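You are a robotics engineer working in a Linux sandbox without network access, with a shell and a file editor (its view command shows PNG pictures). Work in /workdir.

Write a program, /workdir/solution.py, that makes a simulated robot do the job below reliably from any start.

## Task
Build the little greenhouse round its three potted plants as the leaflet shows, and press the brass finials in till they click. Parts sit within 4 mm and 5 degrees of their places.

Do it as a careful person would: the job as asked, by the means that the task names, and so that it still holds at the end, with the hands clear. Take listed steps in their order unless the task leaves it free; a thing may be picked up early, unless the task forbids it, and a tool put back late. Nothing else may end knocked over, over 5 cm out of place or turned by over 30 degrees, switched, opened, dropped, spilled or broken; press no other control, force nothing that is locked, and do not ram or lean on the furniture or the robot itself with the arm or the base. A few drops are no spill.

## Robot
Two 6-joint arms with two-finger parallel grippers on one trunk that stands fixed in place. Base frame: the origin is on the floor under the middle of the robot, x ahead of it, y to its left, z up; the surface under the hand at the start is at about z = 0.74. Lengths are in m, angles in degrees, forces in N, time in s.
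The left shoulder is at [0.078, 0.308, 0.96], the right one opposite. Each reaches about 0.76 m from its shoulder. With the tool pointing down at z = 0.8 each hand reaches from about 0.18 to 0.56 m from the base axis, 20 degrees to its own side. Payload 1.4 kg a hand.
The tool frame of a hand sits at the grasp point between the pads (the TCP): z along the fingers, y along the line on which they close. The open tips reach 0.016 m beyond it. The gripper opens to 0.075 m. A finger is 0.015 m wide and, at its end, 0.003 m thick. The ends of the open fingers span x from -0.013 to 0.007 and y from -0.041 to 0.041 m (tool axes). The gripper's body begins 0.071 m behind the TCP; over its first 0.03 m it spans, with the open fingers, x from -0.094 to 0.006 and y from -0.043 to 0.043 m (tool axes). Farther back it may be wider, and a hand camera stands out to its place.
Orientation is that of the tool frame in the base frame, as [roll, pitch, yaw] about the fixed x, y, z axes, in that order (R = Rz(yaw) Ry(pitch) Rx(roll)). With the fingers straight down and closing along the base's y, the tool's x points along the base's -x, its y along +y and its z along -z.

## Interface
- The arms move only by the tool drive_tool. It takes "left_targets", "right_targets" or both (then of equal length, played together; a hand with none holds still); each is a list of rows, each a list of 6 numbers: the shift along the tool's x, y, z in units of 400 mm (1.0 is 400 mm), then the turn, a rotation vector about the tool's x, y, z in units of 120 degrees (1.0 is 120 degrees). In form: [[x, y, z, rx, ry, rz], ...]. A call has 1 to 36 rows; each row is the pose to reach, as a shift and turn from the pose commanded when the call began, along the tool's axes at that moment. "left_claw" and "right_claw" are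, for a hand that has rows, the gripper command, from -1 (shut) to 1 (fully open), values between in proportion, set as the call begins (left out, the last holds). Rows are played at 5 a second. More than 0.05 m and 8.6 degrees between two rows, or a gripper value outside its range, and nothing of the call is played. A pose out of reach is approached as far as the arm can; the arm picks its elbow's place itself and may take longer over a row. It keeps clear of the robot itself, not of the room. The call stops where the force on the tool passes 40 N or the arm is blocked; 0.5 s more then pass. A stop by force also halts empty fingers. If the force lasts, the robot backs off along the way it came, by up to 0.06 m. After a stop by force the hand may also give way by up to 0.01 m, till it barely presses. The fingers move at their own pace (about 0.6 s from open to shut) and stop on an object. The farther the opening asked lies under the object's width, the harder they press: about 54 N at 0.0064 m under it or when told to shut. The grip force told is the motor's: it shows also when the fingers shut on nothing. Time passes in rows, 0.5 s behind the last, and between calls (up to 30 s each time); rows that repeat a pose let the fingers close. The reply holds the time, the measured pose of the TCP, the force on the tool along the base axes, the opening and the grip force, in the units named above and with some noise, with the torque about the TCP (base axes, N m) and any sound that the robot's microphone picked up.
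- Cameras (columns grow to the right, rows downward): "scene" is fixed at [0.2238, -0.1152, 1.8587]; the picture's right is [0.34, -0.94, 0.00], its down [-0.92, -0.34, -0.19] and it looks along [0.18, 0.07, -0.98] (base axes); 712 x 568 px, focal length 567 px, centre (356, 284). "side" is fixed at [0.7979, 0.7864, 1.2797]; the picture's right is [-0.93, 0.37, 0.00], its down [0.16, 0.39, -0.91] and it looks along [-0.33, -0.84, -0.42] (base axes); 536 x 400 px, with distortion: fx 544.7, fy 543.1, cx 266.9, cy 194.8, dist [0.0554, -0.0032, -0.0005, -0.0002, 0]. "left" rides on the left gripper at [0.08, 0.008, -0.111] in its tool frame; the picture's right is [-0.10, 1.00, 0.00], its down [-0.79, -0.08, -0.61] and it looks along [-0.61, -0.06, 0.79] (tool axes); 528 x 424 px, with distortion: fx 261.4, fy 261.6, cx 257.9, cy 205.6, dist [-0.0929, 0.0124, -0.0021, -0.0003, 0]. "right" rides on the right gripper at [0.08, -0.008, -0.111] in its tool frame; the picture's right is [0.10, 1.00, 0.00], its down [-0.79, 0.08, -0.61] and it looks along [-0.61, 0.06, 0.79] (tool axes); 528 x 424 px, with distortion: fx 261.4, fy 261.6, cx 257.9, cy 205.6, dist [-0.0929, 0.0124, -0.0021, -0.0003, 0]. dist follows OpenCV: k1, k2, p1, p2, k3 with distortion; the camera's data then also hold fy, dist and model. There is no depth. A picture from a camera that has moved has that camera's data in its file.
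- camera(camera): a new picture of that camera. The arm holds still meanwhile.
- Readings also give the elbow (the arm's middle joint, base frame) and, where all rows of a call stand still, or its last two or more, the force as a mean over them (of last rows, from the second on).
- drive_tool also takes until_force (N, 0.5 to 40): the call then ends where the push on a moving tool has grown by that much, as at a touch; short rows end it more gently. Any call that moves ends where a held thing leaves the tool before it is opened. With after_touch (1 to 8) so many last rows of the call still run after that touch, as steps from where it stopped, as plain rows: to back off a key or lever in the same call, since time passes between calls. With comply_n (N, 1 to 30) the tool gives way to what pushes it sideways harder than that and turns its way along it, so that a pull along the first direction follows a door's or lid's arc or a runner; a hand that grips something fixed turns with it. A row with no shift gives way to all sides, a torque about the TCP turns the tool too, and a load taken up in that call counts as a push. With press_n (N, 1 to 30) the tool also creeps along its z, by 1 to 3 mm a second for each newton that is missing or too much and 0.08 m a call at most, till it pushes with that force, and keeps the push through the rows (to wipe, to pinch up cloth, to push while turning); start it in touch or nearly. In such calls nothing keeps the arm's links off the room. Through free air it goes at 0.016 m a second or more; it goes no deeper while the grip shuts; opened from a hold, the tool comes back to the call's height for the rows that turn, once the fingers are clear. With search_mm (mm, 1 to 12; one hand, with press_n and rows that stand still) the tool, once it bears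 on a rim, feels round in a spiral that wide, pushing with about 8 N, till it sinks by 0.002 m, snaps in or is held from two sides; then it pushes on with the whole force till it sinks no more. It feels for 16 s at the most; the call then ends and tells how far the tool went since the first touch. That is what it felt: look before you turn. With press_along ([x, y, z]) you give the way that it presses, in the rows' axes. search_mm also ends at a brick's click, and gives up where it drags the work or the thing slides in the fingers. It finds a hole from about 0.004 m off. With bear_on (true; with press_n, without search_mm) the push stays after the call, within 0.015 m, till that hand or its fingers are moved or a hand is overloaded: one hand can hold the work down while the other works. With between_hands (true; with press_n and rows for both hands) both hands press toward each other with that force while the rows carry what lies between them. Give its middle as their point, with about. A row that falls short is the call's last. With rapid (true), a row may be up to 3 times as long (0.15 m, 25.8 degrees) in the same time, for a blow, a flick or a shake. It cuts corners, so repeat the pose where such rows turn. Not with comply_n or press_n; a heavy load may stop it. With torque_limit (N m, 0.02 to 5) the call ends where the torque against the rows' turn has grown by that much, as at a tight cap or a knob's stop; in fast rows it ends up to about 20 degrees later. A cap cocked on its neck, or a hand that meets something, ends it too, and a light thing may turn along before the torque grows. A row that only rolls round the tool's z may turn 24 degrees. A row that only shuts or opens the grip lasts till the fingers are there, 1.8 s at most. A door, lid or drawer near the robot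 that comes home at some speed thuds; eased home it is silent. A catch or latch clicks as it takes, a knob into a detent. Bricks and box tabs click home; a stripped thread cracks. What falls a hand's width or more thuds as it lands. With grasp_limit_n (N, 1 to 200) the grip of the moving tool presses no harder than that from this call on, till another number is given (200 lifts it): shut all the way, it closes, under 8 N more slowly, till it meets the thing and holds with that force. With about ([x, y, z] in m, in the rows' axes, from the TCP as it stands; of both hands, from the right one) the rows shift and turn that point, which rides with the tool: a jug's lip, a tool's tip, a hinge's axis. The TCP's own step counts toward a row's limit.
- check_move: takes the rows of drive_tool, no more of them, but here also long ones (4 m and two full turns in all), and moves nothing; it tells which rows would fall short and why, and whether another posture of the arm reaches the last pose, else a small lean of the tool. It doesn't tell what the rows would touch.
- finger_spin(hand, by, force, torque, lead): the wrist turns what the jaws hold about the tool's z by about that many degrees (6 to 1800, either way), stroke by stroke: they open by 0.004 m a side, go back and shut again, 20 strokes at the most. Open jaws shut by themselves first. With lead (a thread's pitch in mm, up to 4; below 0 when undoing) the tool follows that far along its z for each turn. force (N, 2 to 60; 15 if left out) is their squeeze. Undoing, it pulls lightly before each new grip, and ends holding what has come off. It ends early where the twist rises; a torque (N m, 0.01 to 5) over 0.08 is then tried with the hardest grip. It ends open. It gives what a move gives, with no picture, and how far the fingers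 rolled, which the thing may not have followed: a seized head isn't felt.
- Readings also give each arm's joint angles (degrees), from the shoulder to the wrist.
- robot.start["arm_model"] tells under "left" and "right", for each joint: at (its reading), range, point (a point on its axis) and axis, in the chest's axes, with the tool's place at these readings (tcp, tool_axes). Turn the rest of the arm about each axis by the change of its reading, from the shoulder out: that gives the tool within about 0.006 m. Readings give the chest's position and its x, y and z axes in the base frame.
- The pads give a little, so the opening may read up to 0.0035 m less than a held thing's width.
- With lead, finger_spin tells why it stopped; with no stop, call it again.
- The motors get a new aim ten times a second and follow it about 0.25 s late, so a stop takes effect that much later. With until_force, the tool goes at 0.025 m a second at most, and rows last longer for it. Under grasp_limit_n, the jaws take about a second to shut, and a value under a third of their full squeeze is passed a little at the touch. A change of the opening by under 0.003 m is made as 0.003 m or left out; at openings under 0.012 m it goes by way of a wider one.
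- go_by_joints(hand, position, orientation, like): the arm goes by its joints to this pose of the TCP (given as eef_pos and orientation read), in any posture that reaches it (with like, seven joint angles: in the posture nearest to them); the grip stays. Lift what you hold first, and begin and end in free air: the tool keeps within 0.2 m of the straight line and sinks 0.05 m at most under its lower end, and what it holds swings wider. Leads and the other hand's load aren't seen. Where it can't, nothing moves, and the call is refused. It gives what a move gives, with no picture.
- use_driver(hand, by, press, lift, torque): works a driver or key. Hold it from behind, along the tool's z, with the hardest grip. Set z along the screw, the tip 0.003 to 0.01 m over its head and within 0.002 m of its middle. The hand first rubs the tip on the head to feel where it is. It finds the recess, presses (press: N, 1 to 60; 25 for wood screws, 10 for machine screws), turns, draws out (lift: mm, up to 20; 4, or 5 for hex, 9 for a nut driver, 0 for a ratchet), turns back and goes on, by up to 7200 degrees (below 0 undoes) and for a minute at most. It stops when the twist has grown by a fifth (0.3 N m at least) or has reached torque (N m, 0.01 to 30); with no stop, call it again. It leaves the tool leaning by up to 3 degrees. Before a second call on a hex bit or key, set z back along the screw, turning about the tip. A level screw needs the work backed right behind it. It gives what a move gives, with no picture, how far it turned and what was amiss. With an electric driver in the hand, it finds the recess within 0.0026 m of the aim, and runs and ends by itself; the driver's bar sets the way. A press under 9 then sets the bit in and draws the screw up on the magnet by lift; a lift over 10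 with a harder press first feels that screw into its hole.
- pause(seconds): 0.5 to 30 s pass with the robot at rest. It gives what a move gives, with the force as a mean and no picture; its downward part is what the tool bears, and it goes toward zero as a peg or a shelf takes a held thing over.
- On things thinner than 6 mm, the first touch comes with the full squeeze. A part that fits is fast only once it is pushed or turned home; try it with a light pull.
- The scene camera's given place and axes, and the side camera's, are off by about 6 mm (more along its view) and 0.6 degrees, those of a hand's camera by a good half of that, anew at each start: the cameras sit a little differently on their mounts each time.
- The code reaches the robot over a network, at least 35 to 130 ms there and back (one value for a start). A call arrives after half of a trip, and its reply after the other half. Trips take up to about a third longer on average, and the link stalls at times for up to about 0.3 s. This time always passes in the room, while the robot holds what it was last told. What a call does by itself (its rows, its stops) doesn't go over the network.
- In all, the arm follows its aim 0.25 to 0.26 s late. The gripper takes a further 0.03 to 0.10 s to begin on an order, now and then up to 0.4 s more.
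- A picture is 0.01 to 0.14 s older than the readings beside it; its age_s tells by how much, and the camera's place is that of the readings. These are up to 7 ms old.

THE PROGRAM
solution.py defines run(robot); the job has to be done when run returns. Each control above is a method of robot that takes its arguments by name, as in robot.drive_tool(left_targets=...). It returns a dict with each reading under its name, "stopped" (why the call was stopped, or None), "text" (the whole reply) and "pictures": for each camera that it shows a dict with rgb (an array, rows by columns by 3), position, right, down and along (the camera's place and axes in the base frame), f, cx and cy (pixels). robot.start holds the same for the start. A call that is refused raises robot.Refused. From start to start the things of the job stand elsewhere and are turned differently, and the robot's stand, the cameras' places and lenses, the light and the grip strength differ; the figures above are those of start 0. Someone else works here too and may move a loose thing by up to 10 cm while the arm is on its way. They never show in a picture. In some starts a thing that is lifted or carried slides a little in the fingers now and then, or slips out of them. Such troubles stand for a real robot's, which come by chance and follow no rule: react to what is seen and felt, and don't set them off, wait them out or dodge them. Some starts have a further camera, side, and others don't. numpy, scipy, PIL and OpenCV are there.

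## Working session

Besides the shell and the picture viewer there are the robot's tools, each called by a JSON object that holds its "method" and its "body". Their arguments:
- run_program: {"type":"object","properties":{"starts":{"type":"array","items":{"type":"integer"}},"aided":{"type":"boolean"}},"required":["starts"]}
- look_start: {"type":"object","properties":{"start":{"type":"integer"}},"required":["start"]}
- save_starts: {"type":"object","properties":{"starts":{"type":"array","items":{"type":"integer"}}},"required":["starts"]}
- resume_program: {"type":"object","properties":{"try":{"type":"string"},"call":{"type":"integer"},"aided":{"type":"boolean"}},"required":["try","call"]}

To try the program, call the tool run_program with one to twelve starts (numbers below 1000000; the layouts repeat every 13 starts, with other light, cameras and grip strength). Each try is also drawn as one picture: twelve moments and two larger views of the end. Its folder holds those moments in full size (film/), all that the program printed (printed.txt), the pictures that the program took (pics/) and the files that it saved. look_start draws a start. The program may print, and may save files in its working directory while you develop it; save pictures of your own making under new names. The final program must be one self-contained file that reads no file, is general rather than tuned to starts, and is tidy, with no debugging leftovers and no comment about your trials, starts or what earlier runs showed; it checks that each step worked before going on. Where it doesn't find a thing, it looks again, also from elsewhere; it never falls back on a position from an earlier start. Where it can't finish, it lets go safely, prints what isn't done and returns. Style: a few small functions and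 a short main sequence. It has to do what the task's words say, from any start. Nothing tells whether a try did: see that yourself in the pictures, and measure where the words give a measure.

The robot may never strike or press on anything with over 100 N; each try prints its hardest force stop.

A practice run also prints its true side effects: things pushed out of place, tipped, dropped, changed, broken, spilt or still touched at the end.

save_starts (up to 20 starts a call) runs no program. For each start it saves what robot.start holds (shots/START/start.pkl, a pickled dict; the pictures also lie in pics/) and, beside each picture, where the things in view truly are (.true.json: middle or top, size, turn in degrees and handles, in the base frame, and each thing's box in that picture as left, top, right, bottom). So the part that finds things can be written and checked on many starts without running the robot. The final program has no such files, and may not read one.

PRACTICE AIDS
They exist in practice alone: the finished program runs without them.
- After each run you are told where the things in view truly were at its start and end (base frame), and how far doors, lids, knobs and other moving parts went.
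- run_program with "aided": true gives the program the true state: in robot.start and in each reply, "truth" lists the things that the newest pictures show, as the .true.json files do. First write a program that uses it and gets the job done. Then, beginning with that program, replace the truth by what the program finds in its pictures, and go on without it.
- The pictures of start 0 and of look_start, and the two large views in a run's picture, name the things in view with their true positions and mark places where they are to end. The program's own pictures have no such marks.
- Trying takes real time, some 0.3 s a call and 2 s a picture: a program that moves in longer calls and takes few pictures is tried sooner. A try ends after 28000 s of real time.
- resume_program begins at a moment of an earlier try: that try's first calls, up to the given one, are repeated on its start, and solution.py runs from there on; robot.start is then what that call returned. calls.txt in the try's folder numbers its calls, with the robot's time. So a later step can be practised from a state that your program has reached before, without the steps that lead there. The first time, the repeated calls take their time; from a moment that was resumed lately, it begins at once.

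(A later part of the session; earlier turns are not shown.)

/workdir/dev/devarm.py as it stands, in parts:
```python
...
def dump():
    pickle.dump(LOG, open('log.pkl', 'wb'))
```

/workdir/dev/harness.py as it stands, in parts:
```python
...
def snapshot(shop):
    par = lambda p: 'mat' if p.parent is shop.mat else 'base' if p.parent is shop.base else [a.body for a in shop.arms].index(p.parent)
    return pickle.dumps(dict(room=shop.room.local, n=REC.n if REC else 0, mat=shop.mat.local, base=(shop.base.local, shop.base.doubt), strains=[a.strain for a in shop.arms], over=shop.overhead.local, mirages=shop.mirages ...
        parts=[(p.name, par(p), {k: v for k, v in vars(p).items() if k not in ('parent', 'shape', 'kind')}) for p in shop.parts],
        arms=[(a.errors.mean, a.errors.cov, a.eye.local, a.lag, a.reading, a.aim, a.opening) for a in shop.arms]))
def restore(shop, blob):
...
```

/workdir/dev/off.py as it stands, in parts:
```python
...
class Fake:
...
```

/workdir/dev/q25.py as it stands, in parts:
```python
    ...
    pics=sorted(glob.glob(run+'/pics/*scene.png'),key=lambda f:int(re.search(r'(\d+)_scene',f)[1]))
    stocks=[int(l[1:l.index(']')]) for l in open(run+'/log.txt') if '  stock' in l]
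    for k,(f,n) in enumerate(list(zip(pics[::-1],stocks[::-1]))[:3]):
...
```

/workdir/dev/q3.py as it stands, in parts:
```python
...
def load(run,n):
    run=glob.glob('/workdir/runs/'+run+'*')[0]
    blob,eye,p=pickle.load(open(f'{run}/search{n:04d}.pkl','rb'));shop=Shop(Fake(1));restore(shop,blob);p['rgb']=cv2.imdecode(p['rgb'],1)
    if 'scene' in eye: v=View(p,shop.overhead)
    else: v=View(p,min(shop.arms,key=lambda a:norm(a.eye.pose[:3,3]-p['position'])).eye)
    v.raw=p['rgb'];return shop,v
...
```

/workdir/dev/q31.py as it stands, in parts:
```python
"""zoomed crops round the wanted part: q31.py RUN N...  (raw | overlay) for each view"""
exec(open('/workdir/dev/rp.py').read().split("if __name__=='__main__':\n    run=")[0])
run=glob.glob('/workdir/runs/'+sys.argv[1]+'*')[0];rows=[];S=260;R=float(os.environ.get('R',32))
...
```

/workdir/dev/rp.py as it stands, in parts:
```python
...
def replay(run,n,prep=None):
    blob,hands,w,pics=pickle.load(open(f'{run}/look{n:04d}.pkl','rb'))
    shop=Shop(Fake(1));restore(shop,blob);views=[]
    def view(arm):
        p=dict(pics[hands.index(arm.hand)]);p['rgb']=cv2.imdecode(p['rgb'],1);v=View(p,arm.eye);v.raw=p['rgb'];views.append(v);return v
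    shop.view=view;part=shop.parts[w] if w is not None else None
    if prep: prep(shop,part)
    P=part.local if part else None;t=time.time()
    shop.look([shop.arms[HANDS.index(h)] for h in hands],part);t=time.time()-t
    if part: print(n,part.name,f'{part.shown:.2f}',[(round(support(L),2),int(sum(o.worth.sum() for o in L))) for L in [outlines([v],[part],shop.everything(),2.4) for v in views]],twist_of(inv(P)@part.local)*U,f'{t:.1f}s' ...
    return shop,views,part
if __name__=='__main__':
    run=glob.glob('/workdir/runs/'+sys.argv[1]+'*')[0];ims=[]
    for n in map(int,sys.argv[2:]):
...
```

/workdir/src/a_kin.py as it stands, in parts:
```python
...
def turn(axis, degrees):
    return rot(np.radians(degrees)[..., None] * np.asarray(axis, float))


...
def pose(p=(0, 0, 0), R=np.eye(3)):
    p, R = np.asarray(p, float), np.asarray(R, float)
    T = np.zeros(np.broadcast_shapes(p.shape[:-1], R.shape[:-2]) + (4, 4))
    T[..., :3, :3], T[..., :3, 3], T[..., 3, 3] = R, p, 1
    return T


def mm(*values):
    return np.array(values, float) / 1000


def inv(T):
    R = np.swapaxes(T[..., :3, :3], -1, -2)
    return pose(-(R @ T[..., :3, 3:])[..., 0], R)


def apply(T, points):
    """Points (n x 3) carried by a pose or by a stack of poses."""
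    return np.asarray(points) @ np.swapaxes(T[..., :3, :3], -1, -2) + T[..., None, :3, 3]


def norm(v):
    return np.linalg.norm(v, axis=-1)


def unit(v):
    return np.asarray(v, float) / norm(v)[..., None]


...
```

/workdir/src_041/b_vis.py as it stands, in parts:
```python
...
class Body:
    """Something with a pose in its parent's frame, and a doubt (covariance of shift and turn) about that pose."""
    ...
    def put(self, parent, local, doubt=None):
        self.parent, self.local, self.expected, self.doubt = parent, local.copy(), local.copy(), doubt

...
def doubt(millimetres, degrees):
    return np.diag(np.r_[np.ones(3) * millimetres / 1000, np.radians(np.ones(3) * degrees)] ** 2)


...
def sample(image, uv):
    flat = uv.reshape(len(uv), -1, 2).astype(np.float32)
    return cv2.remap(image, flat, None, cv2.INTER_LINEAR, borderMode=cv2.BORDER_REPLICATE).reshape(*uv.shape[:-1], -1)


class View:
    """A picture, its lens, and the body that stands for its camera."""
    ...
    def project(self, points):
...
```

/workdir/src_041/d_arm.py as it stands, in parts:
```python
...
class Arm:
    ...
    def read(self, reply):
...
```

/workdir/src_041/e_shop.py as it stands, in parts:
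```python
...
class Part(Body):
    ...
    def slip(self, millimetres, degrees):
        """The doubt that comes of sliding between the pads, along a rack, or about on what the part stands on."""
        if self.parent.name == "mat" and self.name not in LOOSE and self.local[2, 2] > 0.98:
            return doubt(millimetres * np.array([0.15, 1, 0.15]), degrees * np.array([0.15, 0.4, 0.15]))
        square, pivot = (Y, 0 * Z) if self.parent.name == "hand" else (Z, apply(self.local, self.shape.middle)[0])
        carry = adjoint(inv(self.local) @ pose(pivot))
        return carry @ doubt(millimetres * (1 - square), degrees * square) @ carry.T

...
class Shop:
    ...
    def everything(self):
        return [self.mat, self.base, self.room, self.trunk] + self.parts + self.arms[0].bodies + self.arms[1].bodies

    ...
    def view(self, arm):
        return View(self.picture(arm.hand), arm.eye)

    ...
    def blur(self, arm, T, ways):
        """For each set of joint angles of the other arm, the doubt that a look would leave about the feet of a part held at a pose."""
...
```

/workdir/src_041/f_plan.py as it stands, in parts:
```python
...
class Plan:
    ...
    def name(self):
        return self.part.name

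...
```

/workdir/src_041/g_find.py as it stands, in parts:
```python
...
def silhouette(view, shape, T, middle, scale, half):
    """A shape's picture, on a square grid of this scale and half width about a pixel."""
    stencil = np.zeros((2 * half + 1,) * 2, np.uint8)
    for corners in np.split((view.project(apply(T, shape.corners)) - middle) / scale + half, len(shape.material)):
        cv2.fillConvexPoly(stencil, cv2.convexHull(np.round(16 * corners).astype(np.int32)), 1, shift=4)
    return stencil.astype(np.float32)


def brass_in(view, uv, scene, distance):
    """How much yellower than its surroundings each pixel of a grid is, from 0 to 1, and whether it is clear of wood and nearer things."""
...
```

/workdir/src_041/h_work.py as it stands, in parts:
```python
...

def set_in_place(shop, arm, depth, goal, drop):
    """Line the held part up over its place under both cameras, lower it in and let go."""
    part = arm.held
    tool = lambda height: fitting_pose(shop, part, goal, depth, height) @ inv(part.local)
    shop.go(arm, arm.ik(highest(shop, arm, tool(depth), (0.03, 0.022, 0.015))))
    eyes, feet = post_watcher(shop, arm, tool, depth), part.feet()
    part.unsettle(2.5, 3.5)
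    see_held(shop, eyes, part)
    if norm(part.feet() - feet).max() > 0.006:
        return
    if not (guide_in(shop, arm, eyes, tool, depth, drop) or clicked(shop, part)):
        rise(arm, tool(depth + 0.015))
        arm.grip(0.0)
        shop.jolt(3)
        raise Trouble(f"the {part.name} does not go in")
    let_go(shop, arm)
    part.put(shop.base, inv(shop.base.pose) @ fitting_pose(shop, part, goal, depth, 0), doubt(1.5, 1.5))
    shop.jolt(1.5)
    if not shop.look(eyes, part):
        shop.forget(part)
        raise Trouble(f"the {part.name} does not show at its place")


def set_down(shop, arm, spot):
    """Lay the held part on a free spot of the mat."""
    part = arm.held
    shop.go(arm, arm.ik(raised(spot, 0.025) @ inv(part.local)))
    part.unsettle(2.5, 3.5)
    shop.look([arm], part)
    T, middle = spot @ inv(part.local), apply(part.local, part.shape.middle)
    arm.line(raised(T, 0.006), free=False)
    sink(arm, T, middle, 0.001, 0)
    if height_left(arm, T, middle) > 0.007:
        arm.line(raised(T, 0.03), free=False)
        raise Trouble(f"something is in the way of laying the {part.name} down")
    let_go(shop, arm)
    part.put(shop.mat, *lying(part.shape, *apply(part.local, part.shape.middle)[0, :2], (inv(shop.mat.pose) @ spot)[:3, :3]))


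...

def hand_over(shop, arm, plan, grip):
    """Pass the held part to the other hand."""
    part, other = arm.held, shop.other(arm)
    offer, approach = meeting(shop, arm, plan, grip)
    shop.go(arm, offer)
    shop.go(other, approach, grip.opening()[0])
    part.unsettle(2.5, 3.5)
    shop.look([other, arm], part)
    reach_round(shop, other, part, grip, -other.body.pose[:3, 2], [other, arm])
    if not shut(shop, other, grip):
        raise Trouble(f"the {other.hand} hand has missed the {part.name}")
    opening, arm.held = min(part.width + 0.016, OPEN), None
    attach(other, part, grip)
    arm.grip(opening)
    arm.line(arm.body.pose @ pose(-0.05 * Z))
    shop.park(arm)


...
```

```bash
cd /workdir; sed -n 105,328p src/b_vis.py
```

```text
def cast(bodies, origin, rays):
    """Distance, material and surface normal of what each ray meets first."""
    depth = np.full(len(rays), np.inf)
    material = np.full(len(rays), MATERIAL["unknown"])
    normal = np.zeros((len(rays), 3))
    for body in bodies:
        T, shape = body.pose, body.shape
        o, d = (origin - T[:3, 3]) @ T[:3, :3], rays @ T[:3, :3] + 1e-12
        t0, t1 = (shape.low - o) / d, (shape.high - o) / d
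        near = np.flatnonzero(np.maximum(np.minimum(t0, t1).max(1), 0) <= np.minimum(np.maximum(t0, t1).min(1), depth))
        if len(near):
            t, plane = shape.cast(o, d[near])
            hit = t < depth[near]
            near, plane = near[hit], plane[hit]
            depth[near], material[near] = t[hit], shape.material[shape.owner[plane]]
            normal[near] = shape.planes[plane, :3] @ T[:3, :3].T
    return depth, material, normal


def sample(image, uv):
    flat = uv.reshape(len(uv), -1, 2).astype(np.float32)
    return cv2.remap(image, flat, None, cv2.INTER_LINEAR, borderMode=cv2.BORDER_REPLICATE).reshape(*uv.shape[:-1], -1)


class View:
    """A picture, its lens, and the body that stands for its camera."""

    def __init__(self, picture, eye):
        self.eye, self.lost = eye, False
        self.rgb = cv2.GaussianBlur(picture["rgb"].astype(np.float32), (0, 0), 0.6)
        self.tones = tones(self.rgb)
        self.focal = np.array([picture["f"], picture.get("fy", picture["f"])])
        self.centre = np.array([picture["cx"], picture["cy"]]) - 0.5
        self.dist = np.array(picture.get("dist", np.zeros(5)), float)
        self.size = np.array(self.rgb.shape[1::-1])

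    def project(self, points):
        T = self.eye.pose
        c = (points - T[:3, 3]) @ T[:3, :3]
        x, y = np.moveaxis(c[..., :2] / np.maximum(c[..., 2:], 1e-4), -1, 0)
        k1, k2, p1, p2, _ = self.dist
        r2 = np.minimum(x * x + y * y, 3)
        radial = 1 + r2 * (k1 + k2 * r2)
        x, y = np.clip(x, -3, 3), np.clip(y, -3, 3)
        bent = [x * radial + 2 * p1 * x * y + p2 * (r2 + 2 * x * x), y * radial + p1 * (r2 + 2 * y * y) + 2 * p2 * x * y]
        return np.stack(bent, -1) * self.focal + self.centre

    def rays(self, uv):
        flat = ((np.asarray(uv, float) - self.centre) / self.focal).reshape(-1, 1, 2)
        rays = np.c_[cv2.undistortPoints(flat, np.eye(3), self.dist)[:, 0], np.ones(len(flat))]
        return rays / np.linalg.norm(rays, axis=1, keepdims=True) @ self.eye.pose[:3, :3].T

    def inside(self, uv, border=4):
        return np.all((uv > border) & (uv < self.size - 1 - border), -1)


class Outline:
    """Points on the edges of a body that a view should show, with the change of tone expected across them."""

    def __init__(self, view, body, scene, spacing=4.0):
        self.view, self.body = view, body
        T, origin, edges = body.pose, view.eye.pose[:3, 3], body.shape.edges
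        ends = apply(T, edges)
        span = ends[:, 1] - ends[:, 0]
        part = np.clip(((origin - ends[:, 0]) * span).sum(1) / np.maximum((span * span).sum(1), 1e-12), 0, 1)
        distance = np.linalg.norm(ends[:, 0] + part[:, None] * span - origin, axis=1)
        count = np.minimum(np.linalg.norm(span, axis=1) / distance * view.focal[0] / spacing + 0.75, 120).astype(int)
        edge = np.repeat(np.arange(len(edges)), count)
        along = (np.arange(len(edge)) - np.repeat(np.cumsum(count) - count, count) + 0.5) / count[edge]
        points = ends[edge, 0] + along[:, None] * span[edge]
        uv = view.project(points)
        tangent = view.project(points + span[edge] * (0.25 / count[edge])[:, None]) - uv
        length = np.linalg.norm(tangent, axis=1)
        keep = view.inside(uv) & (length > spacing / 20)
        points, uv = points[keep], uv[keep]
        normal = tangent[keep, ::-1] * (-1, 1) / length[keep, None]
        keep, change, sure = self.visible(points, uv, normal, scene) if len(uv) else (np.zeros(0, bool), np.zeros((0, 3)), np.zeros(0))
        self.points, self.normal = apply(inv(T), points[keep]), normal[keep]
        self.change, self.sure = change[keep], sure[keep]
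        self.share = 1 / np.maximum(0.5 * (norm(uv[keep, None] - uv[keep]) < 0.9 * spacing).sum(1), 1)
        self.worth = self.sure * self.share
        self.leeway = np.clip(0.0006 * view.focal[0] / norm(points[keep] - origin), 1.2, 2.0)

    def visible(self, points, uv, normal, scene):
        view, origin = self.view, self.view.eye.pose[:3, 3]
        distance = np.linalg.norm(points - origin, axis=1)
        rays = (points - origin) / distance[:, None]
        aside = view.rays(uv + normal) - view.rays(uv)
        both = np.vstack([rays - 0.25 * aside, rays + 0.25 * aside])
        depth, material, facing = (a.reshape(2, len(uv), *a.shape[1:]) for a in cast(scene, origin, both))
        near = np.minimum(depth, 9) - distance
        off_plane = np.abs(near * (facing * rays).sum(2))
        own = (off_plane < 0.0017 * distance) & (np.abs(near) < 0.06 * distance)
        keep = own.any(0) & (own | (near > 0)).all(0)
        keep &= np.all(material < MATERIAL["clutter"], 0)
        alike = material[0] == material[1]
        keep &= ~alike | ((facing[0] * facing[1]).sum(1) < 0.8) | (off_plane.max(0) > 0.003)
        tone = TONES[material]
        tone[..., 0] += 0.13 * facing[..., 2]
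        change = tone[1] - tone[0]
        size = np.linalg.norm(change, axis=1)
        sure = np.where(alike, 0.3, np.where(np.any(material >= MATERIAL["unknown"], 0), 0.5, 1)) * np.clip(size / 0.25, 0.1, 1)
        return keep, change / np.maximum(size, 1e-6)[:, None], sure

    def thinned(self, every):
        few = copy.copy(self)
        for name in ("points", "normal", "change", "sure", "worth"):
            setattr(few, name, getattr(self, name)[::every])
        return few

    def pixels(self):
        return self.view.project(apply(self.body.pose, self.points))

    def likeness(self, uv):
        """How much the picture looks like each edge at the pixels given for it (points x tries x 2)."""
        step = 1.5 * self.normal[:, None]
        change = sample(self.view.tones, uv + step) - sample(self.view.tones, uv - step)
        size = np.linalg.norm(change, axis=2)
        agree = np.maximum((change * self.change[:, None]).sum(2), 0)
        sure = self.sure[:, None]
        return (sure * agree + (1 - sure) * 0.4 * size) / (size + 0.12)

    def measure(self, reach):
        """Where the picture has each edge, in pixels along its normal, and the weight of that finding."""
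        uv, n = self.pixels(), self.normal[:, None]
        offsets = np.arange(-reach - 1, reach + 1.01, 0.5)
        line = uv[:, None] + offsets[:, None] * n
        colour = sum(sample(self.view.rgb, line + k * n[..., ::-1] * (1, -1)) for k in (-1.2, 0, 1.2)) / 3
        slope = np.linalg.norm(colour[:, 2:] - colour[:, :-2], axis=2)
        before, here, after = slope[:, :-2], slope[:, 1:-1], slope[:, 2:]
        score = self.likeness(line[:, 2:-2]) * ((here >= before) & (here > after)) * here / (here + 3)
        best = (score * np.exp(-(offsets[2:-2] / reach) ** 2)).argmax(1)
        a, b, c, score = (v[np.arange(len(uv)), best] for v in (before, here, after, score))
        found = offsets[2:-2][best] + 0.25 * np.clip((c - a) / np.maximum(2 * b - a - c, 1e-6), -1, 1)
        self.target = (uv * self.normal).sum(1) + found
        self.found, self.weight = score > 0.2, self.share * score ** 2

    def misses(self):
        return self.target - (self.pixels() * self.normal).sum(1)

    def motion(self, free):
        """Pixel motion of the points for a small shift and turn of each free body (points x 2 x unknowns)."""
        points = apply(self.body.pose, self.points)
        uv = self.view.project(points)
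        by_shift = np.stack([self.view.project(points + 1e-5 * e) - uv for e in np.eye(3)], -1) / 1e-5
        columns = np.zeros((len(uv), 2, 6 * len(free)))
        for i, body in enumerate(free):
            sign = int(self.body.hangs_on(body)) - int(self.view.eye.hangs_on(body))
            if sign:
                T = body.pose
                by_turn = np.cross((points - T[:3, 3])[:, None], by_shift)
                columns[..., 6 * i:6 * i + 6] = sign * np.concatenate([by_shift @ T[:3, :3], by_turn @ T[:3, :3]], 2)
        return columns


def support(lines):
    """The share of some outlines that the pictures bear out."""
    for o in lines:
        o.measure(2.0)
    good = sum(o.worth @ ((np.abs(o.misses()) < o.leeway) & o.found) for o in lines)
    return good / (sum(o.worth.sum() for o in lines) + 2)


def outlines(views, bodies, scene, spacing=4.0):
    found = [Outline(view, body, scene, spacing) for view in views for body in bodies]
    return [o for o in found if len(o.points) > 2]


def rough_fit(body, lines, unsure=None):
    """Try poses on a grid within the body's doubt, along the motions that show most, and keep the best."""
    if not lines:
        return
    root = np.linalg.cholesky(body.doubt if unsure is None else unsure)
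    motions = [o.motion([body]) @ root for o in lines]
    across = np.vstack([np.einsum("ni,nij->nj", o.normal, m) * np.sqrt(o.worth)[:, None] for o, m in zip(lines, motions)])
    _, spread, modes = np.linalg.svd(across / np.sqrt(sum(o.worth.sum() for o in lines)), full_matrices=False)
    every = 1 + sum(len(o.points) for o in lines) // 250
    some, best = [(o.thinned(every), m[::every]) for o, m in zip(lines, motions)], np.zeros((1, 6))
    for group, width, most, keep in (((0, 1, 2), 3.0, 11, 40), ((0, 1, 2), 0.18, 2, 6), ((3, 4), 3.0, 8, 3), ((0, 1, 2), 0.5, 3, 1)):
        if max(group) < len(spread):
            steps = [np.linspace(-width, width, 2 * int(min(width * spread[k] / 0.7, most)) + 1) * (width * spread[k] > 0.7) for k in group]
            tries = (best[:, None] + np.stack(np.meshgrid(*steps), -1).reshape(-1, len(group)) @ modes[list(group)]).reshape(-1, 6)
            score = sum(o.likeness(o.pixels()[:, None] + (m @ tries.T).transpose(0, 2, 1)).T @ o.worth for o, m in some)
            best = tries[np.argsort(score * (0.008 * (tries ** 2).sum(1) - 1))[:keep]]
    body.local = body.local @ nudge(root @ best[0])


def fine_fit(free, lines, reaches=(4.0, 3.0, 2.0)):
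    """Robust least squares on the edges and the doubts; gives the covariance that is left."""
    prior = np.zeros((6 * len(free),) * 2)
    for i, body in enumerate(free):
        prior[6 * i:6 * i + 6, 6 * i:6 * i + 6] = np.linalg.inv(body.doubt)
    for reach in reaches:
        for o in lines:
            o.measure(reach)
        slopes = [np.einsum("ni,nij->nj", o.normal, o.motion(free)) for o in lines]
        for scale in (reach / 2, reach / 3, reach / 4):
            H, g = prior.copy(), -prior @ np.concatenate([twist_of(inv(b.expected) @ b.local) for b in free])
            for o, J in zip(lines, slopes):
                miss = o.misses()
                w = o.weight / (1 + (miss / scale) ** 2) * 1.5
                H += J.T @ (J * w[:, None])
                g += J.T @ (miss * w)
            step = np.linalg.solve(H, g)
            for i, body in enumerate(free):
                body.local = body.local @ nudge(step[6 * i:6 * i + 6])
    return np.linalg.inv(H)


def refind(body, riders, views, scene, unsure):
    """Search widely for a body that may have slid. What is found counts only if the pictures bear it out clearly better."""
    known, lines = dict(vars(body)), outlines(views, riders, scene, 6)
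    before = support(lines)
    body.put(body.parent, body.local, unsure)
    rough_fit(body, lines)
    for reach in (4.0, 2.0):
        lines = outlines(views, riders, scene, 6)
        fine_fit([body], lines, (reach,))
    if support(lines) > before + 0.1:
        body.put(body.parent, body.local, unsure / 16)
    else:
        vars(body).update(known)
```

```bash
cd /workdir; cat > dev/q32.py <<'E'
"""held/standing finials: support as supposed and flipped: q32.py RUNPREFIX..."""
exec(open('/workdir/dev/rp.py').read().split("if __name__=='__main__':\n    run=")[0])
_p=print
for pre in sys.argv[1:]:
  for run in sorted(glob.glob('/workdir/runs/'+pre+'*')):
    out=[];last=None;k=0
    for line in open(run+'/log.txt'):
        if 'set_in_place' in line or 'set_down' in line or 'hand_over' in line or '===' in line: k=0
        if ' look ' not in line or 'finial' not in line: continue
        n=int(line[1:line.index(']')])
        blob,hands,w,pics=pickle.load(open(f'{run}/look{n:04d}.pkl','rb'));shop=Shop(Fake(1));restore(shop,blob)
        if shop.parts[w].tiny: continue
        k+=1
        if k>1 and shop.parts[w].parent.name=='hand': continue
        def prep(shop,part): part.put(part.parent,part.local@pose(mm(0,0,19),turn(X,180))@pose(-mm(0,0,19)));part.doubt=doubt(1.2,1.5)+part.slip(2.5,3.5) if part.parent.name=='hand' else doubt(1.5,1.5)
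        print=lambda *a,**k:None
        a=replay(run,n)[2];b=replay(run,n,prep)[2];print=_p
        out.append(f'{n}{a.parent.name[0]}{len(hands)}:{a.shown*100:.0f}/{b.shown*100:.0f}')
    print(run[-11:],*out,flush=True)
E
(timeout 560 python dev/q32.py 041 040 > /tmp/o1.txt &  timeout 560 python dev/q32.py 039 038 > /tmp/o2.txt; wait); cat /tmp/o1.txt /tmp/o2.txt
```

```text
041_start59 200h1:79/62 858h2:72/71 873b2:75/58 930h2:76/51 944b2:59/48
041_start60 206h1:85/69 873h2:72/70 893b2:70/62 933h1:77/69 969h2:66/55 992b2:77/61
041_start62 196h1:4/14 217h1:75/51 977h1:84/65 1029h2:59/59 1045b2:58/51 1127h2:33/42 1135h2:47/52 1167h2:51/60 1171h2:47/53 1205b2:52/51 1223b1:35/76 1397b1:44/31 1413b1:41/48 1432b1:52/37 1450b1:41/32 1474b1:56/52 1492b1:30/41 1560b1:22/36
041_start64 207h1:85/57 908h2:69/63 921b2:72/41 972h2:77/52 990b2:56/34
040_start54 201h1:76/66 231h1:80/68 908h2:65/57 921b2:50/42 972h2:62/55 985b2:55/42
040_start58 845h2:74/62 857b2:78/52 899h2:75/58 912b2:82/64
040_start63 817h2:71/71 838b2:82/60 905h2:62/51 933b2:60/56
040_start69 795h2:82/62 812b2:79/71 850h2:71/55 865b2:61/42
039_start52 943h2:79/60 956b2:67/46 1045h2:40/36 1085b2:57/43
039_start53 803h2:75/59 818b2:71/51 870h1:76/56 913h2:68/56 933b2:61/56
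039_start56 888h2:70/49 902b2:64/60
039_start57 186h1:73/60 857h2:55/61 872b2:81/61 905h1:80/57 941h2:76/60 998b2:75/70
038_start21 533h1:69/67 1340h2:68/52 1367h2:64/60 1383b2:21/9 1512h1:66/59 1551h2:84/73 1570b2:28/22 1607h2:76/34 1628b2:12/4
038_start23 191h1:94/75 216h1:78/56 1340h2:75/68 1358b2:79/70 1416h2:73/57 1436b2:67/46
038_start38 704h1:62/75 1755h2:52/53 1769b2:62/47 1811h2:74/60 1830b2:71/54
038_start41 219h1:84/63 249h1:79/62 1301h2:64/55 1315b2:77/54 1332b1:64/52 1372h1:61/63 1398h2:72/60 1417b2:76/56
```

```bash
cd /workdir; cat dev/q22.py; cat dev/off.py | head -30; sed -n 1,20p src/b_vis.py
```

```text
exec(open('/workdir/dev/rp.py').read().split("if __name__=='__main__':\n    run=")[0])
D=pickle.load(open('/workdir/dev/findata.pkl','rb'))
def setup(g):
    shop=Shop(Fake(1));restore(shop,g['blob']);arm=shop.arms[HANDS.index(g['hand'])]
    eye=Body('eye',None,None,g['eye']);f,c,d=g['cam']
    v=View(dict(rgb=g['raw'],f=f[0],fy=f[1],cx=c[0]+.5,cy=c[1]+.5,dist=d),eye);v.raw=g['raw']
    return shop,v,shop.parts[g['w']]
if __name__=='__main__' and sys.argv[0].endswith('q22.py'):
    tiles=[];S=130
    for r,n,m,g in D[::8]:
        shop,v,part=setup(g);c=v.project(part.middle()[None])[0];h=int(32*v.focal[0]/1000/norm(part.middle()-v.eye.pose[:3,3]))
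        crop=lambda im:cv2.resize(cv2.getRectSubPix(im.astype(np.float32),(2*h,2*h),tuple(c)),(S,S),interpolation=cv2.INTER_NEAREST)
        l=np.log(v.rgb+4);y=crop(l[...,1]-l[...,2]);y2=crop(l[...,1]-l[...,2]-0.6*(l[...,0]-l[...,1]))
        t=[crop(v.rgb)[...,::-1]]+[np.repeat(np.clip((a-np.median(a))*400+60,0,255)[...,None],3,2) for a in (y,y2)]
        t=np.hstack(t).astype(np.uint8).copy();cv2.putText(t,f'{r[2]}.{r[9:]}:{n}',(2,12),0,.4,(0,255,255),1);tiles.append(t)
    tiles+=[0*tiles[0]]*(-len(tiles)%4)
    cv2.imwrite('/tmp/a.jpg',np.vstack([np.hstack(tiles[i:i+4]) for i in range(0,len(tiles),4)]))
"""offline shop from saved starts"""
import time,sys,pickle,json,glob
for f in sorted(glob.glob('/workdir/src/[a-i]_*.py')): exec(compile(open(f).read(),f,'exec'))
np.set_printoptions(precision=2,suppress=True,linewidth=200)
NAMES={'corner post':'post','wide pane':'wide','narrow pane':'narrow','gable':'gable','eaves frame':'eaves','ridge bar':'ridge','roof pane':'roof','small aloe pot':'blue','small moss pot':'red','small houseleek pot':'yellow'}
def truth(start):
    T={}
    for f in glob.glob(f'/workdir/shots/{start%13}/pics/*.true.json'):
        for t in json.load(open(f))['things']: T[(t['name'],tuple(t['centre']))]=t
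    w=max(t['centre'] for t in T.values() if t['name']=='wide pane')
    K=pose((w[0]-.11,w[1]-.225,.749))
    return K,[(NAMES[t['name']],inv(K)@pose((*t['centre'][:2],t['foot_top_z'][0]),turn(Z,t['yaw']+90.))) for t in T.values()]
class Fake:
    def __init__(s,start): s.start=pickle.load(open(f'/workdir/shots/{start%13}/start.pkl','rb'))
def offline(start):
    shop=Shop(Fake(start));K,L=truth(start);shop.mat.put(None,K);shop.room.put(None,K)
    shop.parts=[Part(n,shop.mat,pose(p),doubt(.5,.5)) for n,p in RACKED]+[Part(n,shop.mat,T,doubt(1,1)) for n,T in L if n in LOOSE]
    rng=np.random.default_rng(start)
    for n in ('roof','roof','finial','finial')[sum(p.name=='roof' for p in shop.parts):]:
        while 1:
            T=pose((rng.uniform(-.22,.1),rng.uniform(-.35,.35),.006*(n=='finial')),turn(Z,rng.uniform(0,360))@(turn(Y,90.) if n=='finial' else np.eye(3)))
            if clearance(carried(pose(.012*Z)@K@T,KINDS[n].balls)[None],shop.standing())[0]>.008:break
        shop.parts.append(Part(n,shop.mat,T,doubt(1,1)))
    return shop
def overlay(view,bodies,scene,s=2):
    im=cv2.resize(np.clip(view.rgb[...,::-1],0,255).astype(np.uint8),None,fx=s,fy=s,interpolation=cv2.INTER_CUBIC)
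    for o in outlines([view],bodies,scene,3/s*1.5):
        for u in o.pixels(): cv2.circle(im,tuple(((u+.5)*s*16-8).astype(int)),8,(255,0,255),-1,cv2.LINE_AA,4)
    return im
def parked(start):


# ---------------------------------------------------------------- solid models and fitting them to pictures

COLOURS = dict(white=(205, 205, 196), mat=(94, 128, 107), wood=(178, 140, 92), table=(135, 110, 85), hole=(45, 38, 30),
               frame=(48, 60, 56), brass=(135, 113, 62), grey=(150, 148, 148), finger=(45, 46, 50), blue=(68, 102, 155),
               red=(155, 97, 67), yellow=(188, 172, 78), glass=(1, 1, 1), unknown=(130, 120, 105), paper=(165, 160, 150),
               clutter=(1, 1, 1), aloe=(52, 76, 44), moss=(82, 132, 54), houseleek=(95, 99, 88))
MATERIAL = {name: i for i, name in enumerate(COLOURS)}  # from clutter on, things whose outlines are of no use


def tones(rgb):
    """Colour as log brightness (played down, since shade changes it) and two log colour ratios."""
    r, g, b = np.moveaxis(np.log(np.asarray(rgb, np.float32) + 12), -1, 0)
    return np.stack([0.15 * (r + g + b), r - g, 0.7 * (b - 0.5 * (r + g))], -1)


TONES = tones(list(COLOURS.values()))
```

```bash
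cd /workdir; cat > dev/q33.py <<'E'
"""collect finial looks (lying, held, standing) after the fit: q33.py out RUNPREFIX..."""
exec(open('/workdir/dev/rp.py').read().split("if __name__=='__main__':\n    run=")[0])
_p=print;D=[]
class R0: n=0
REC=R0
for pre in sys.argv[2:]:
  for run in sorted(glob.glob('/workdir/runs/'+pre+'*')):
    k=0
    for line in open(run+'/log.txt'):
        if 'set_in_place' in line or 'set_down' in line or 'hand_over' in line or '===' in line: k=0
        if ' look ' not in line or 'finial' not in line: continue
        n=int(line[1:line.index(']')])
        blob,hands,w,pics=pickle.load(open(f'{run}/look{n:04d}.pkl','rb'));shop=Shop(Fake(1));restore(shop,blob)
        if not shop.parts[w].tiny:
            k+=1
            if k>2 and shop.parts[w].parent.name=='hand': continue
        print=lambda *a,**k:None
        shop,views,part=replay(run,n);print=_p
        D.append(dict(run=run[-11:],n=n,blob=snapshot(shop),w=w,hands=hands,pics=pics,eyes=[v.eye.pose for v in views],shown=part.shown,where=part.parent.name))
pickle.dump(D,open(sys.argv[1],'wb'));print(len(D))
E
(timeout 570 python dev/q33.py /workdir/dev/fin_a.pkl 041 040 037 &  timeout 570 python dev/q33.py /workdir/dev/fin_b.pkl 039 038 036; wait)
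```

```text
[0] 338
[0] 292
```

```bash
cd /workdir; cat > dev/q34.py <<'E'
"""aligned finial crops"""
exec(open('/workdir/dev/rp.py').read().split("if __name__=='__main__':\n    run=")[0])
print=_print
D=pickle.load(open('/workdir/dev/fin_a.pkl','rb'))+pickle.load(open('/workdir/dev/fin_b.pkl','rb'))
SH=Shop(Fake(1))
def setup(g):
    restore(SH,g['blob']);vs=[]
    for p,T in zip(g['pics'],g['eyes']):
        p=dict(p);p['rgb']=cv2.imdecode(p['rgb'],1);v=View(p,Body('eye',None,None,T));v.raw=p['rgb'];vs.append(v)
    return SH,vs,SH.parts[g['w']]
def aligned(v,part,w=14,h=26,g=0.4):
    T=part.pose;c=apply(T,mm(0,0,19))[0];s=unit(c-v.eye.pose[:3,3]);side=unit(np.cross(T[:3,2],s));up=np.cross(s,side)
    a,b=np.meshgrid(np.arange(-w,w+.01,g),-np.arange(-h,h+.01,g))
    return v.project(c+(a[...,None]*side+b[...,None]*up)/1000),s@T[:3,2]
if sys.argv[0].endswith('q34.py'):
    where,lo,hi=sys.argv[1],int(sys.argv[2]),int(sys.argv[3]);tiles=[]
    for i,g in enumerate(D):
        if g['where']!=where: continue
        shop,vs,part=setup(g)
        for k,v in enumerate(vs):
            uv,e=aligned(v,part)
            if abs(e)>0.72 or g['shown']<.27: continue
            t=sample(v.raw.astype(np.float32),uv)[...,::-1].astype(np.uint8).copy();cv2.putText(t,f'{i}{"ab"[k]}',(1,9),0,.33,(0,0,255),1);tiles.append(t)
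    print(len(tiles));tiles=tiles[lo:hi];tiles+=[0*tiles[0]]*(-len(tiles)%22)
    cv2.imwrite('/tmp/a.jpg',np.vstack([np.hstack(tiles[i:i+22]) for i in range(0,len(tiles),22)]),[1,92])
E
python dev/q34.py mat 0 198
```

```text
264
```

View /tmp/a.jpg

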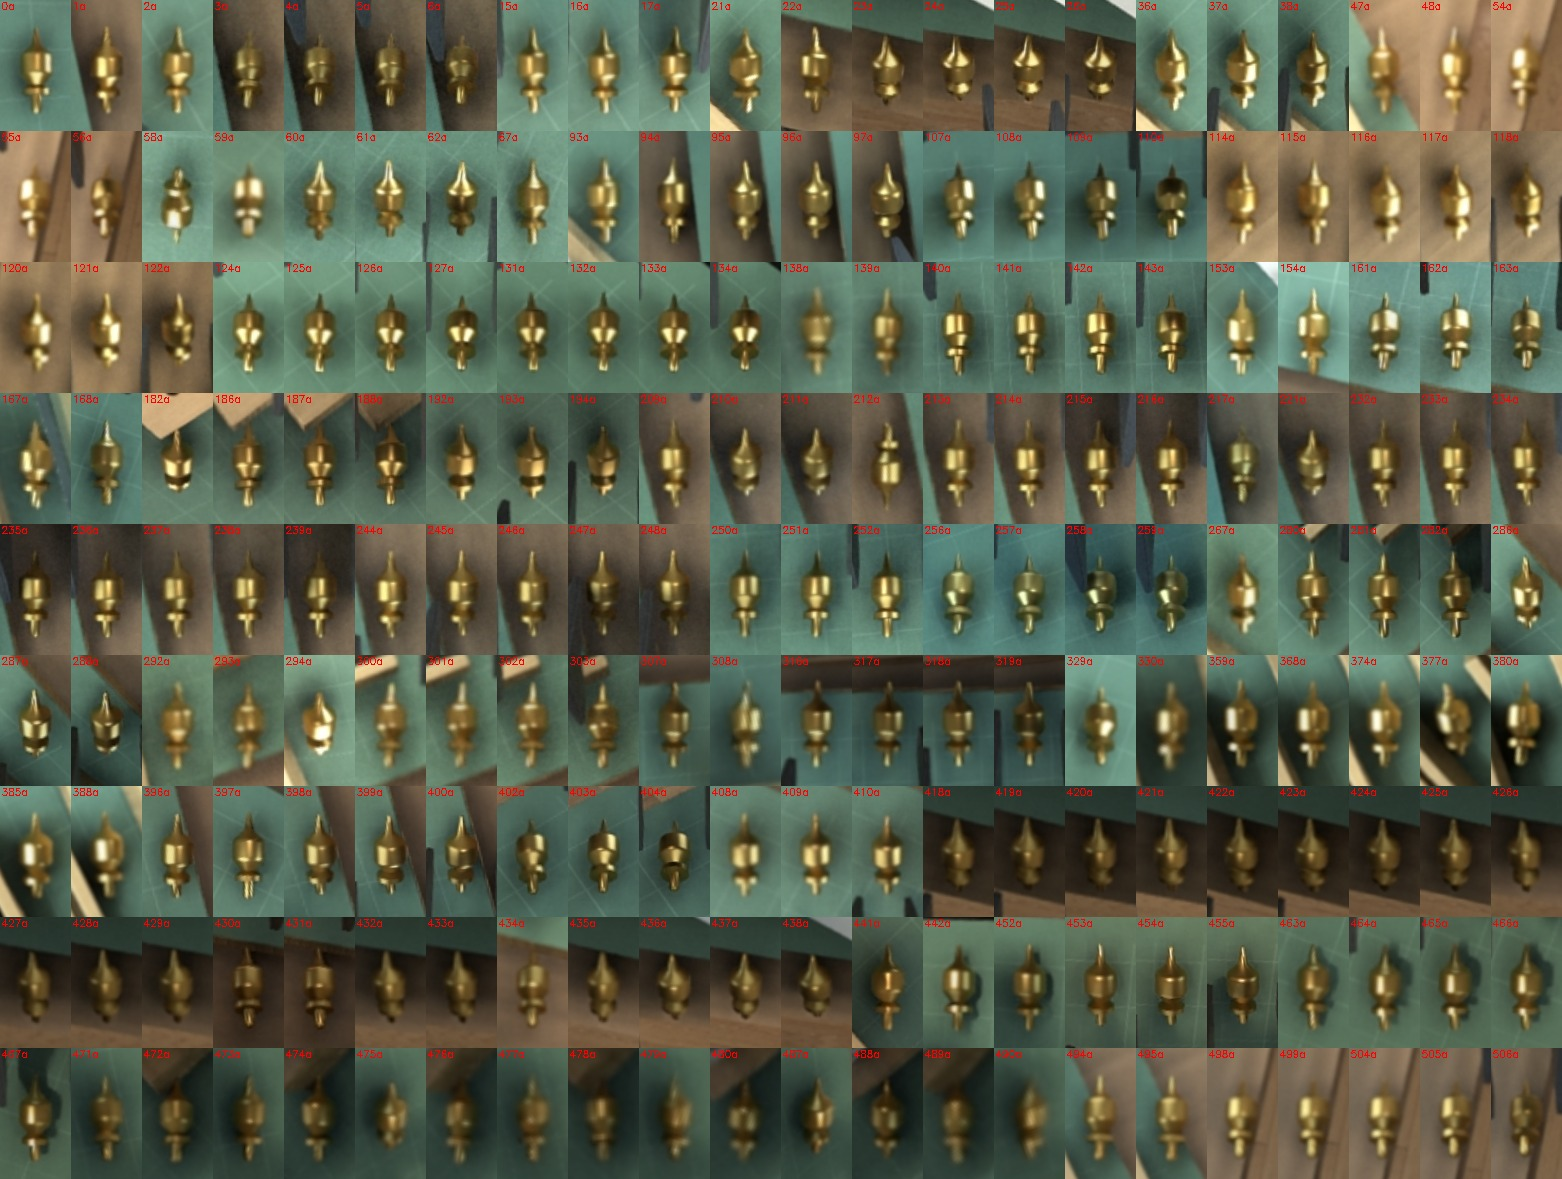

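```bash
cd /workdir; cat > dev/q35.py <<'E'
"""direction margins with other brass maps"""
exec(open('/workdir/dev/q34.py').read().split("if sys.argv[0]")[0])
WRONG={58,212}
def tophat(x):
    ground = cv2.morphologyEx(cv2.blur(x, (5, 5)), cv2.MORPH_OPEN, cv2.getStructuringElement(cv2.MORPH_ELLIPSE, (37, 37)))
    return x-np.maximum(ground,np.median(x))
def level(y,clear,least,k=0.75): return np.clip(y / max(k * np.percentile(y * clear, 100 - 25000 / y.size), least), 0, 1) * clear
def maps(view,uv,scene,distance):
    b0,clear=brass_in(view,uv,scene,distance)
    r,g,b=np.moveaxis(np.log(sample(view.rgb, uv) + 4), -1, 0)
    y,red,lum=tophat(g-b),tophat(r-g),tophat(g)
    return dict(old=b0,rb=level(tophat(r-b),clear,.15),mx=np.maximum(b0,level(red,clear,.25)),sm=level(np.maximum(y,0)+np.maximum(red,0),clear,.2,.6),
      sm2=level(np.maximum(y,0)+2*np.maximum(red,0),clear,.2,.6),sl=level(np.maximum(y,0)+np.maximum(red,0)+0.4*np.maximum(lum-.15,0),clear,.2,.6),
      sl2=level(np.maximum(y,0)+2*np.maximum(red,0)+0.4*np.maximum(lum-.15,0),clear,.2,.6)),clear
def margins(shop,finial,view,reach=0.006):
    shape, local, origin, grain, half = finial.shape, finial.local, view.eye.pose[:3, 3], 0.0005, 48
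    scene, start = [body for body in shop.everything() if body is not finial], apply(inv(shop.mat.pose), origin)[0]
    at = apply(local, shape.middle)[0]
    middle, scale = view.project(apply(shop.mat.pose, at)[0]), grain * view.focal[0] / norm(at - start)
    steps = np.arange(-half - 30, half + 31)
    uv = middle + scale * np.stack(np.meshgrid(steps, steps), -1)
    M,clear=maps(view,uv,scene,norm(at-start));out={}
    S=[silhouette(view, shape, shop.mat.pose @ pose(at, turn(Z, a) @ local[:3, :3]) @ pose(-shape.middle), middle, scale, half) for a in [b+c for b in (0,180) for c in range(-10,11,5)]]
    for k,m in M.items():
        s=[cv2.matchTemplate(np.float32(m-.5*clear),t,cv2.TM_CCORR).max()/S[2].sum() for t in S];out[k]=max(s[:5])-max(s[5:])
        s=[cv2.matchTemplate(np.float32(m),cv2.GaussianBlur(t,(0,0),1.2),cv2.TM_CCOEFF_NORMED).max() for t in S];out[k+'N']=max(s[:5])-max(s[5:])
    return out
if sys.argv[0].endswith('q35.py'):
  R=[]
  for i,g in enumerate(D):
    if g['where']!='mat' or g['shown']<.27: continue
    shop,(v,*_),part=setup(g);e=aligned(v,part)[1]
    if abs(e)>.72: continue
    m=margins(shop,part,v);R.append((i,e,{k:x*(-1 if i in WRONG else 1) for k,x in m.items()}))
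  for k in R[0][2]:
    x=np.array([r[2][k] for r in R]);o=np.argsort(x)[:7]
    print(f'{k:5} med {np.median(x):.3f} p10 {np.percentile(x,10):.3f} neg {np.sum(x<0)}',*[f'{R[j][0]}:{x[j]:.3f}' for j in o])
E
time python dev/q35.py; python dev/q34.py mat 198 300
```

```text
old   med 0.031 p10 0.014 neg 1 377:-0.023 359:0.005 380:0.005 533:0.006 541:0.006 436:0.006 622:0.007
oldN  med 0.034 p10 0.013 neg 2 377:-0.014 533:-0.001 380:0.002 436:0.004 532:0.005 541:0.006 542:0.007
rb    med 0.029 p10 0.011 neg 0 377:0.001 115:0.002 541:0.004 622:0.004 533:0.005 380:0.006 542:0.006
rbN   med 0.032 p10 0.011 neg 0 380:0.001 402:0.002 115:0.002 24:0.002 532:0.004 377:0.004 533:0.004
mx    med 0.032 p10 0.014 neg 0 380:0.003 533:0.006 541:0.006 436:0.006 377:0.006 622:0.006 542:0.008
mxN   med 0.034 p10 0.011 neg 2 402:-0.006 533:-0.001 377:0.001 603:0.003 380:0.003 436:0.005 532:0.005
sm    med 0.031 p10 0.011 neg 0 380:0.000 541:0.002 436:0.002 115:0.004 533:0.004 622:0.005 26:0.005
smN   med 0.033 p10 0.010 neg 1 380:-0.003 26:0.002 24:0.002 533:0.003 541:0.004 294:0.005 436:0.005
sm2   med 0.031 p10 0.010 neg 0 26:0.001 380:0.001 541:0.002 24:0.002 115:0.004 436:0.004 622:0.005
sm2N  med 0.032 p10 0.009 neg 2 26:-0.002 402:-0.002 24:0.000 380:0.002 541:0.003 603:0.003 604:0.005
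sl    med 0.032 p10 0.013 neg 0 541:0.002 436:0.003 533:0.004 542:0.006 380:0.007 26:0.007 424:0.007
slN   med 0.034 p10 0.013 neg 0 533:0.002 380:0.004 541:0.004 436:0.004 532:0.005 26:0.005 24:0.006
sl2   med 0.031 p10 0.011 neg 0 26:0.001 541:0.001 533:0.003 436:0.004 24:0.004 542:0.006 532:0.006
sl2N  med 0.033 p10 0.011 neg 1 402:-0.002 26:0.000 541:0.004 24:0.004 533:0.004 603:0.005 294:0.006
264
real	0m45.145s
user	0m58.125s
sys	0m0.228s
```

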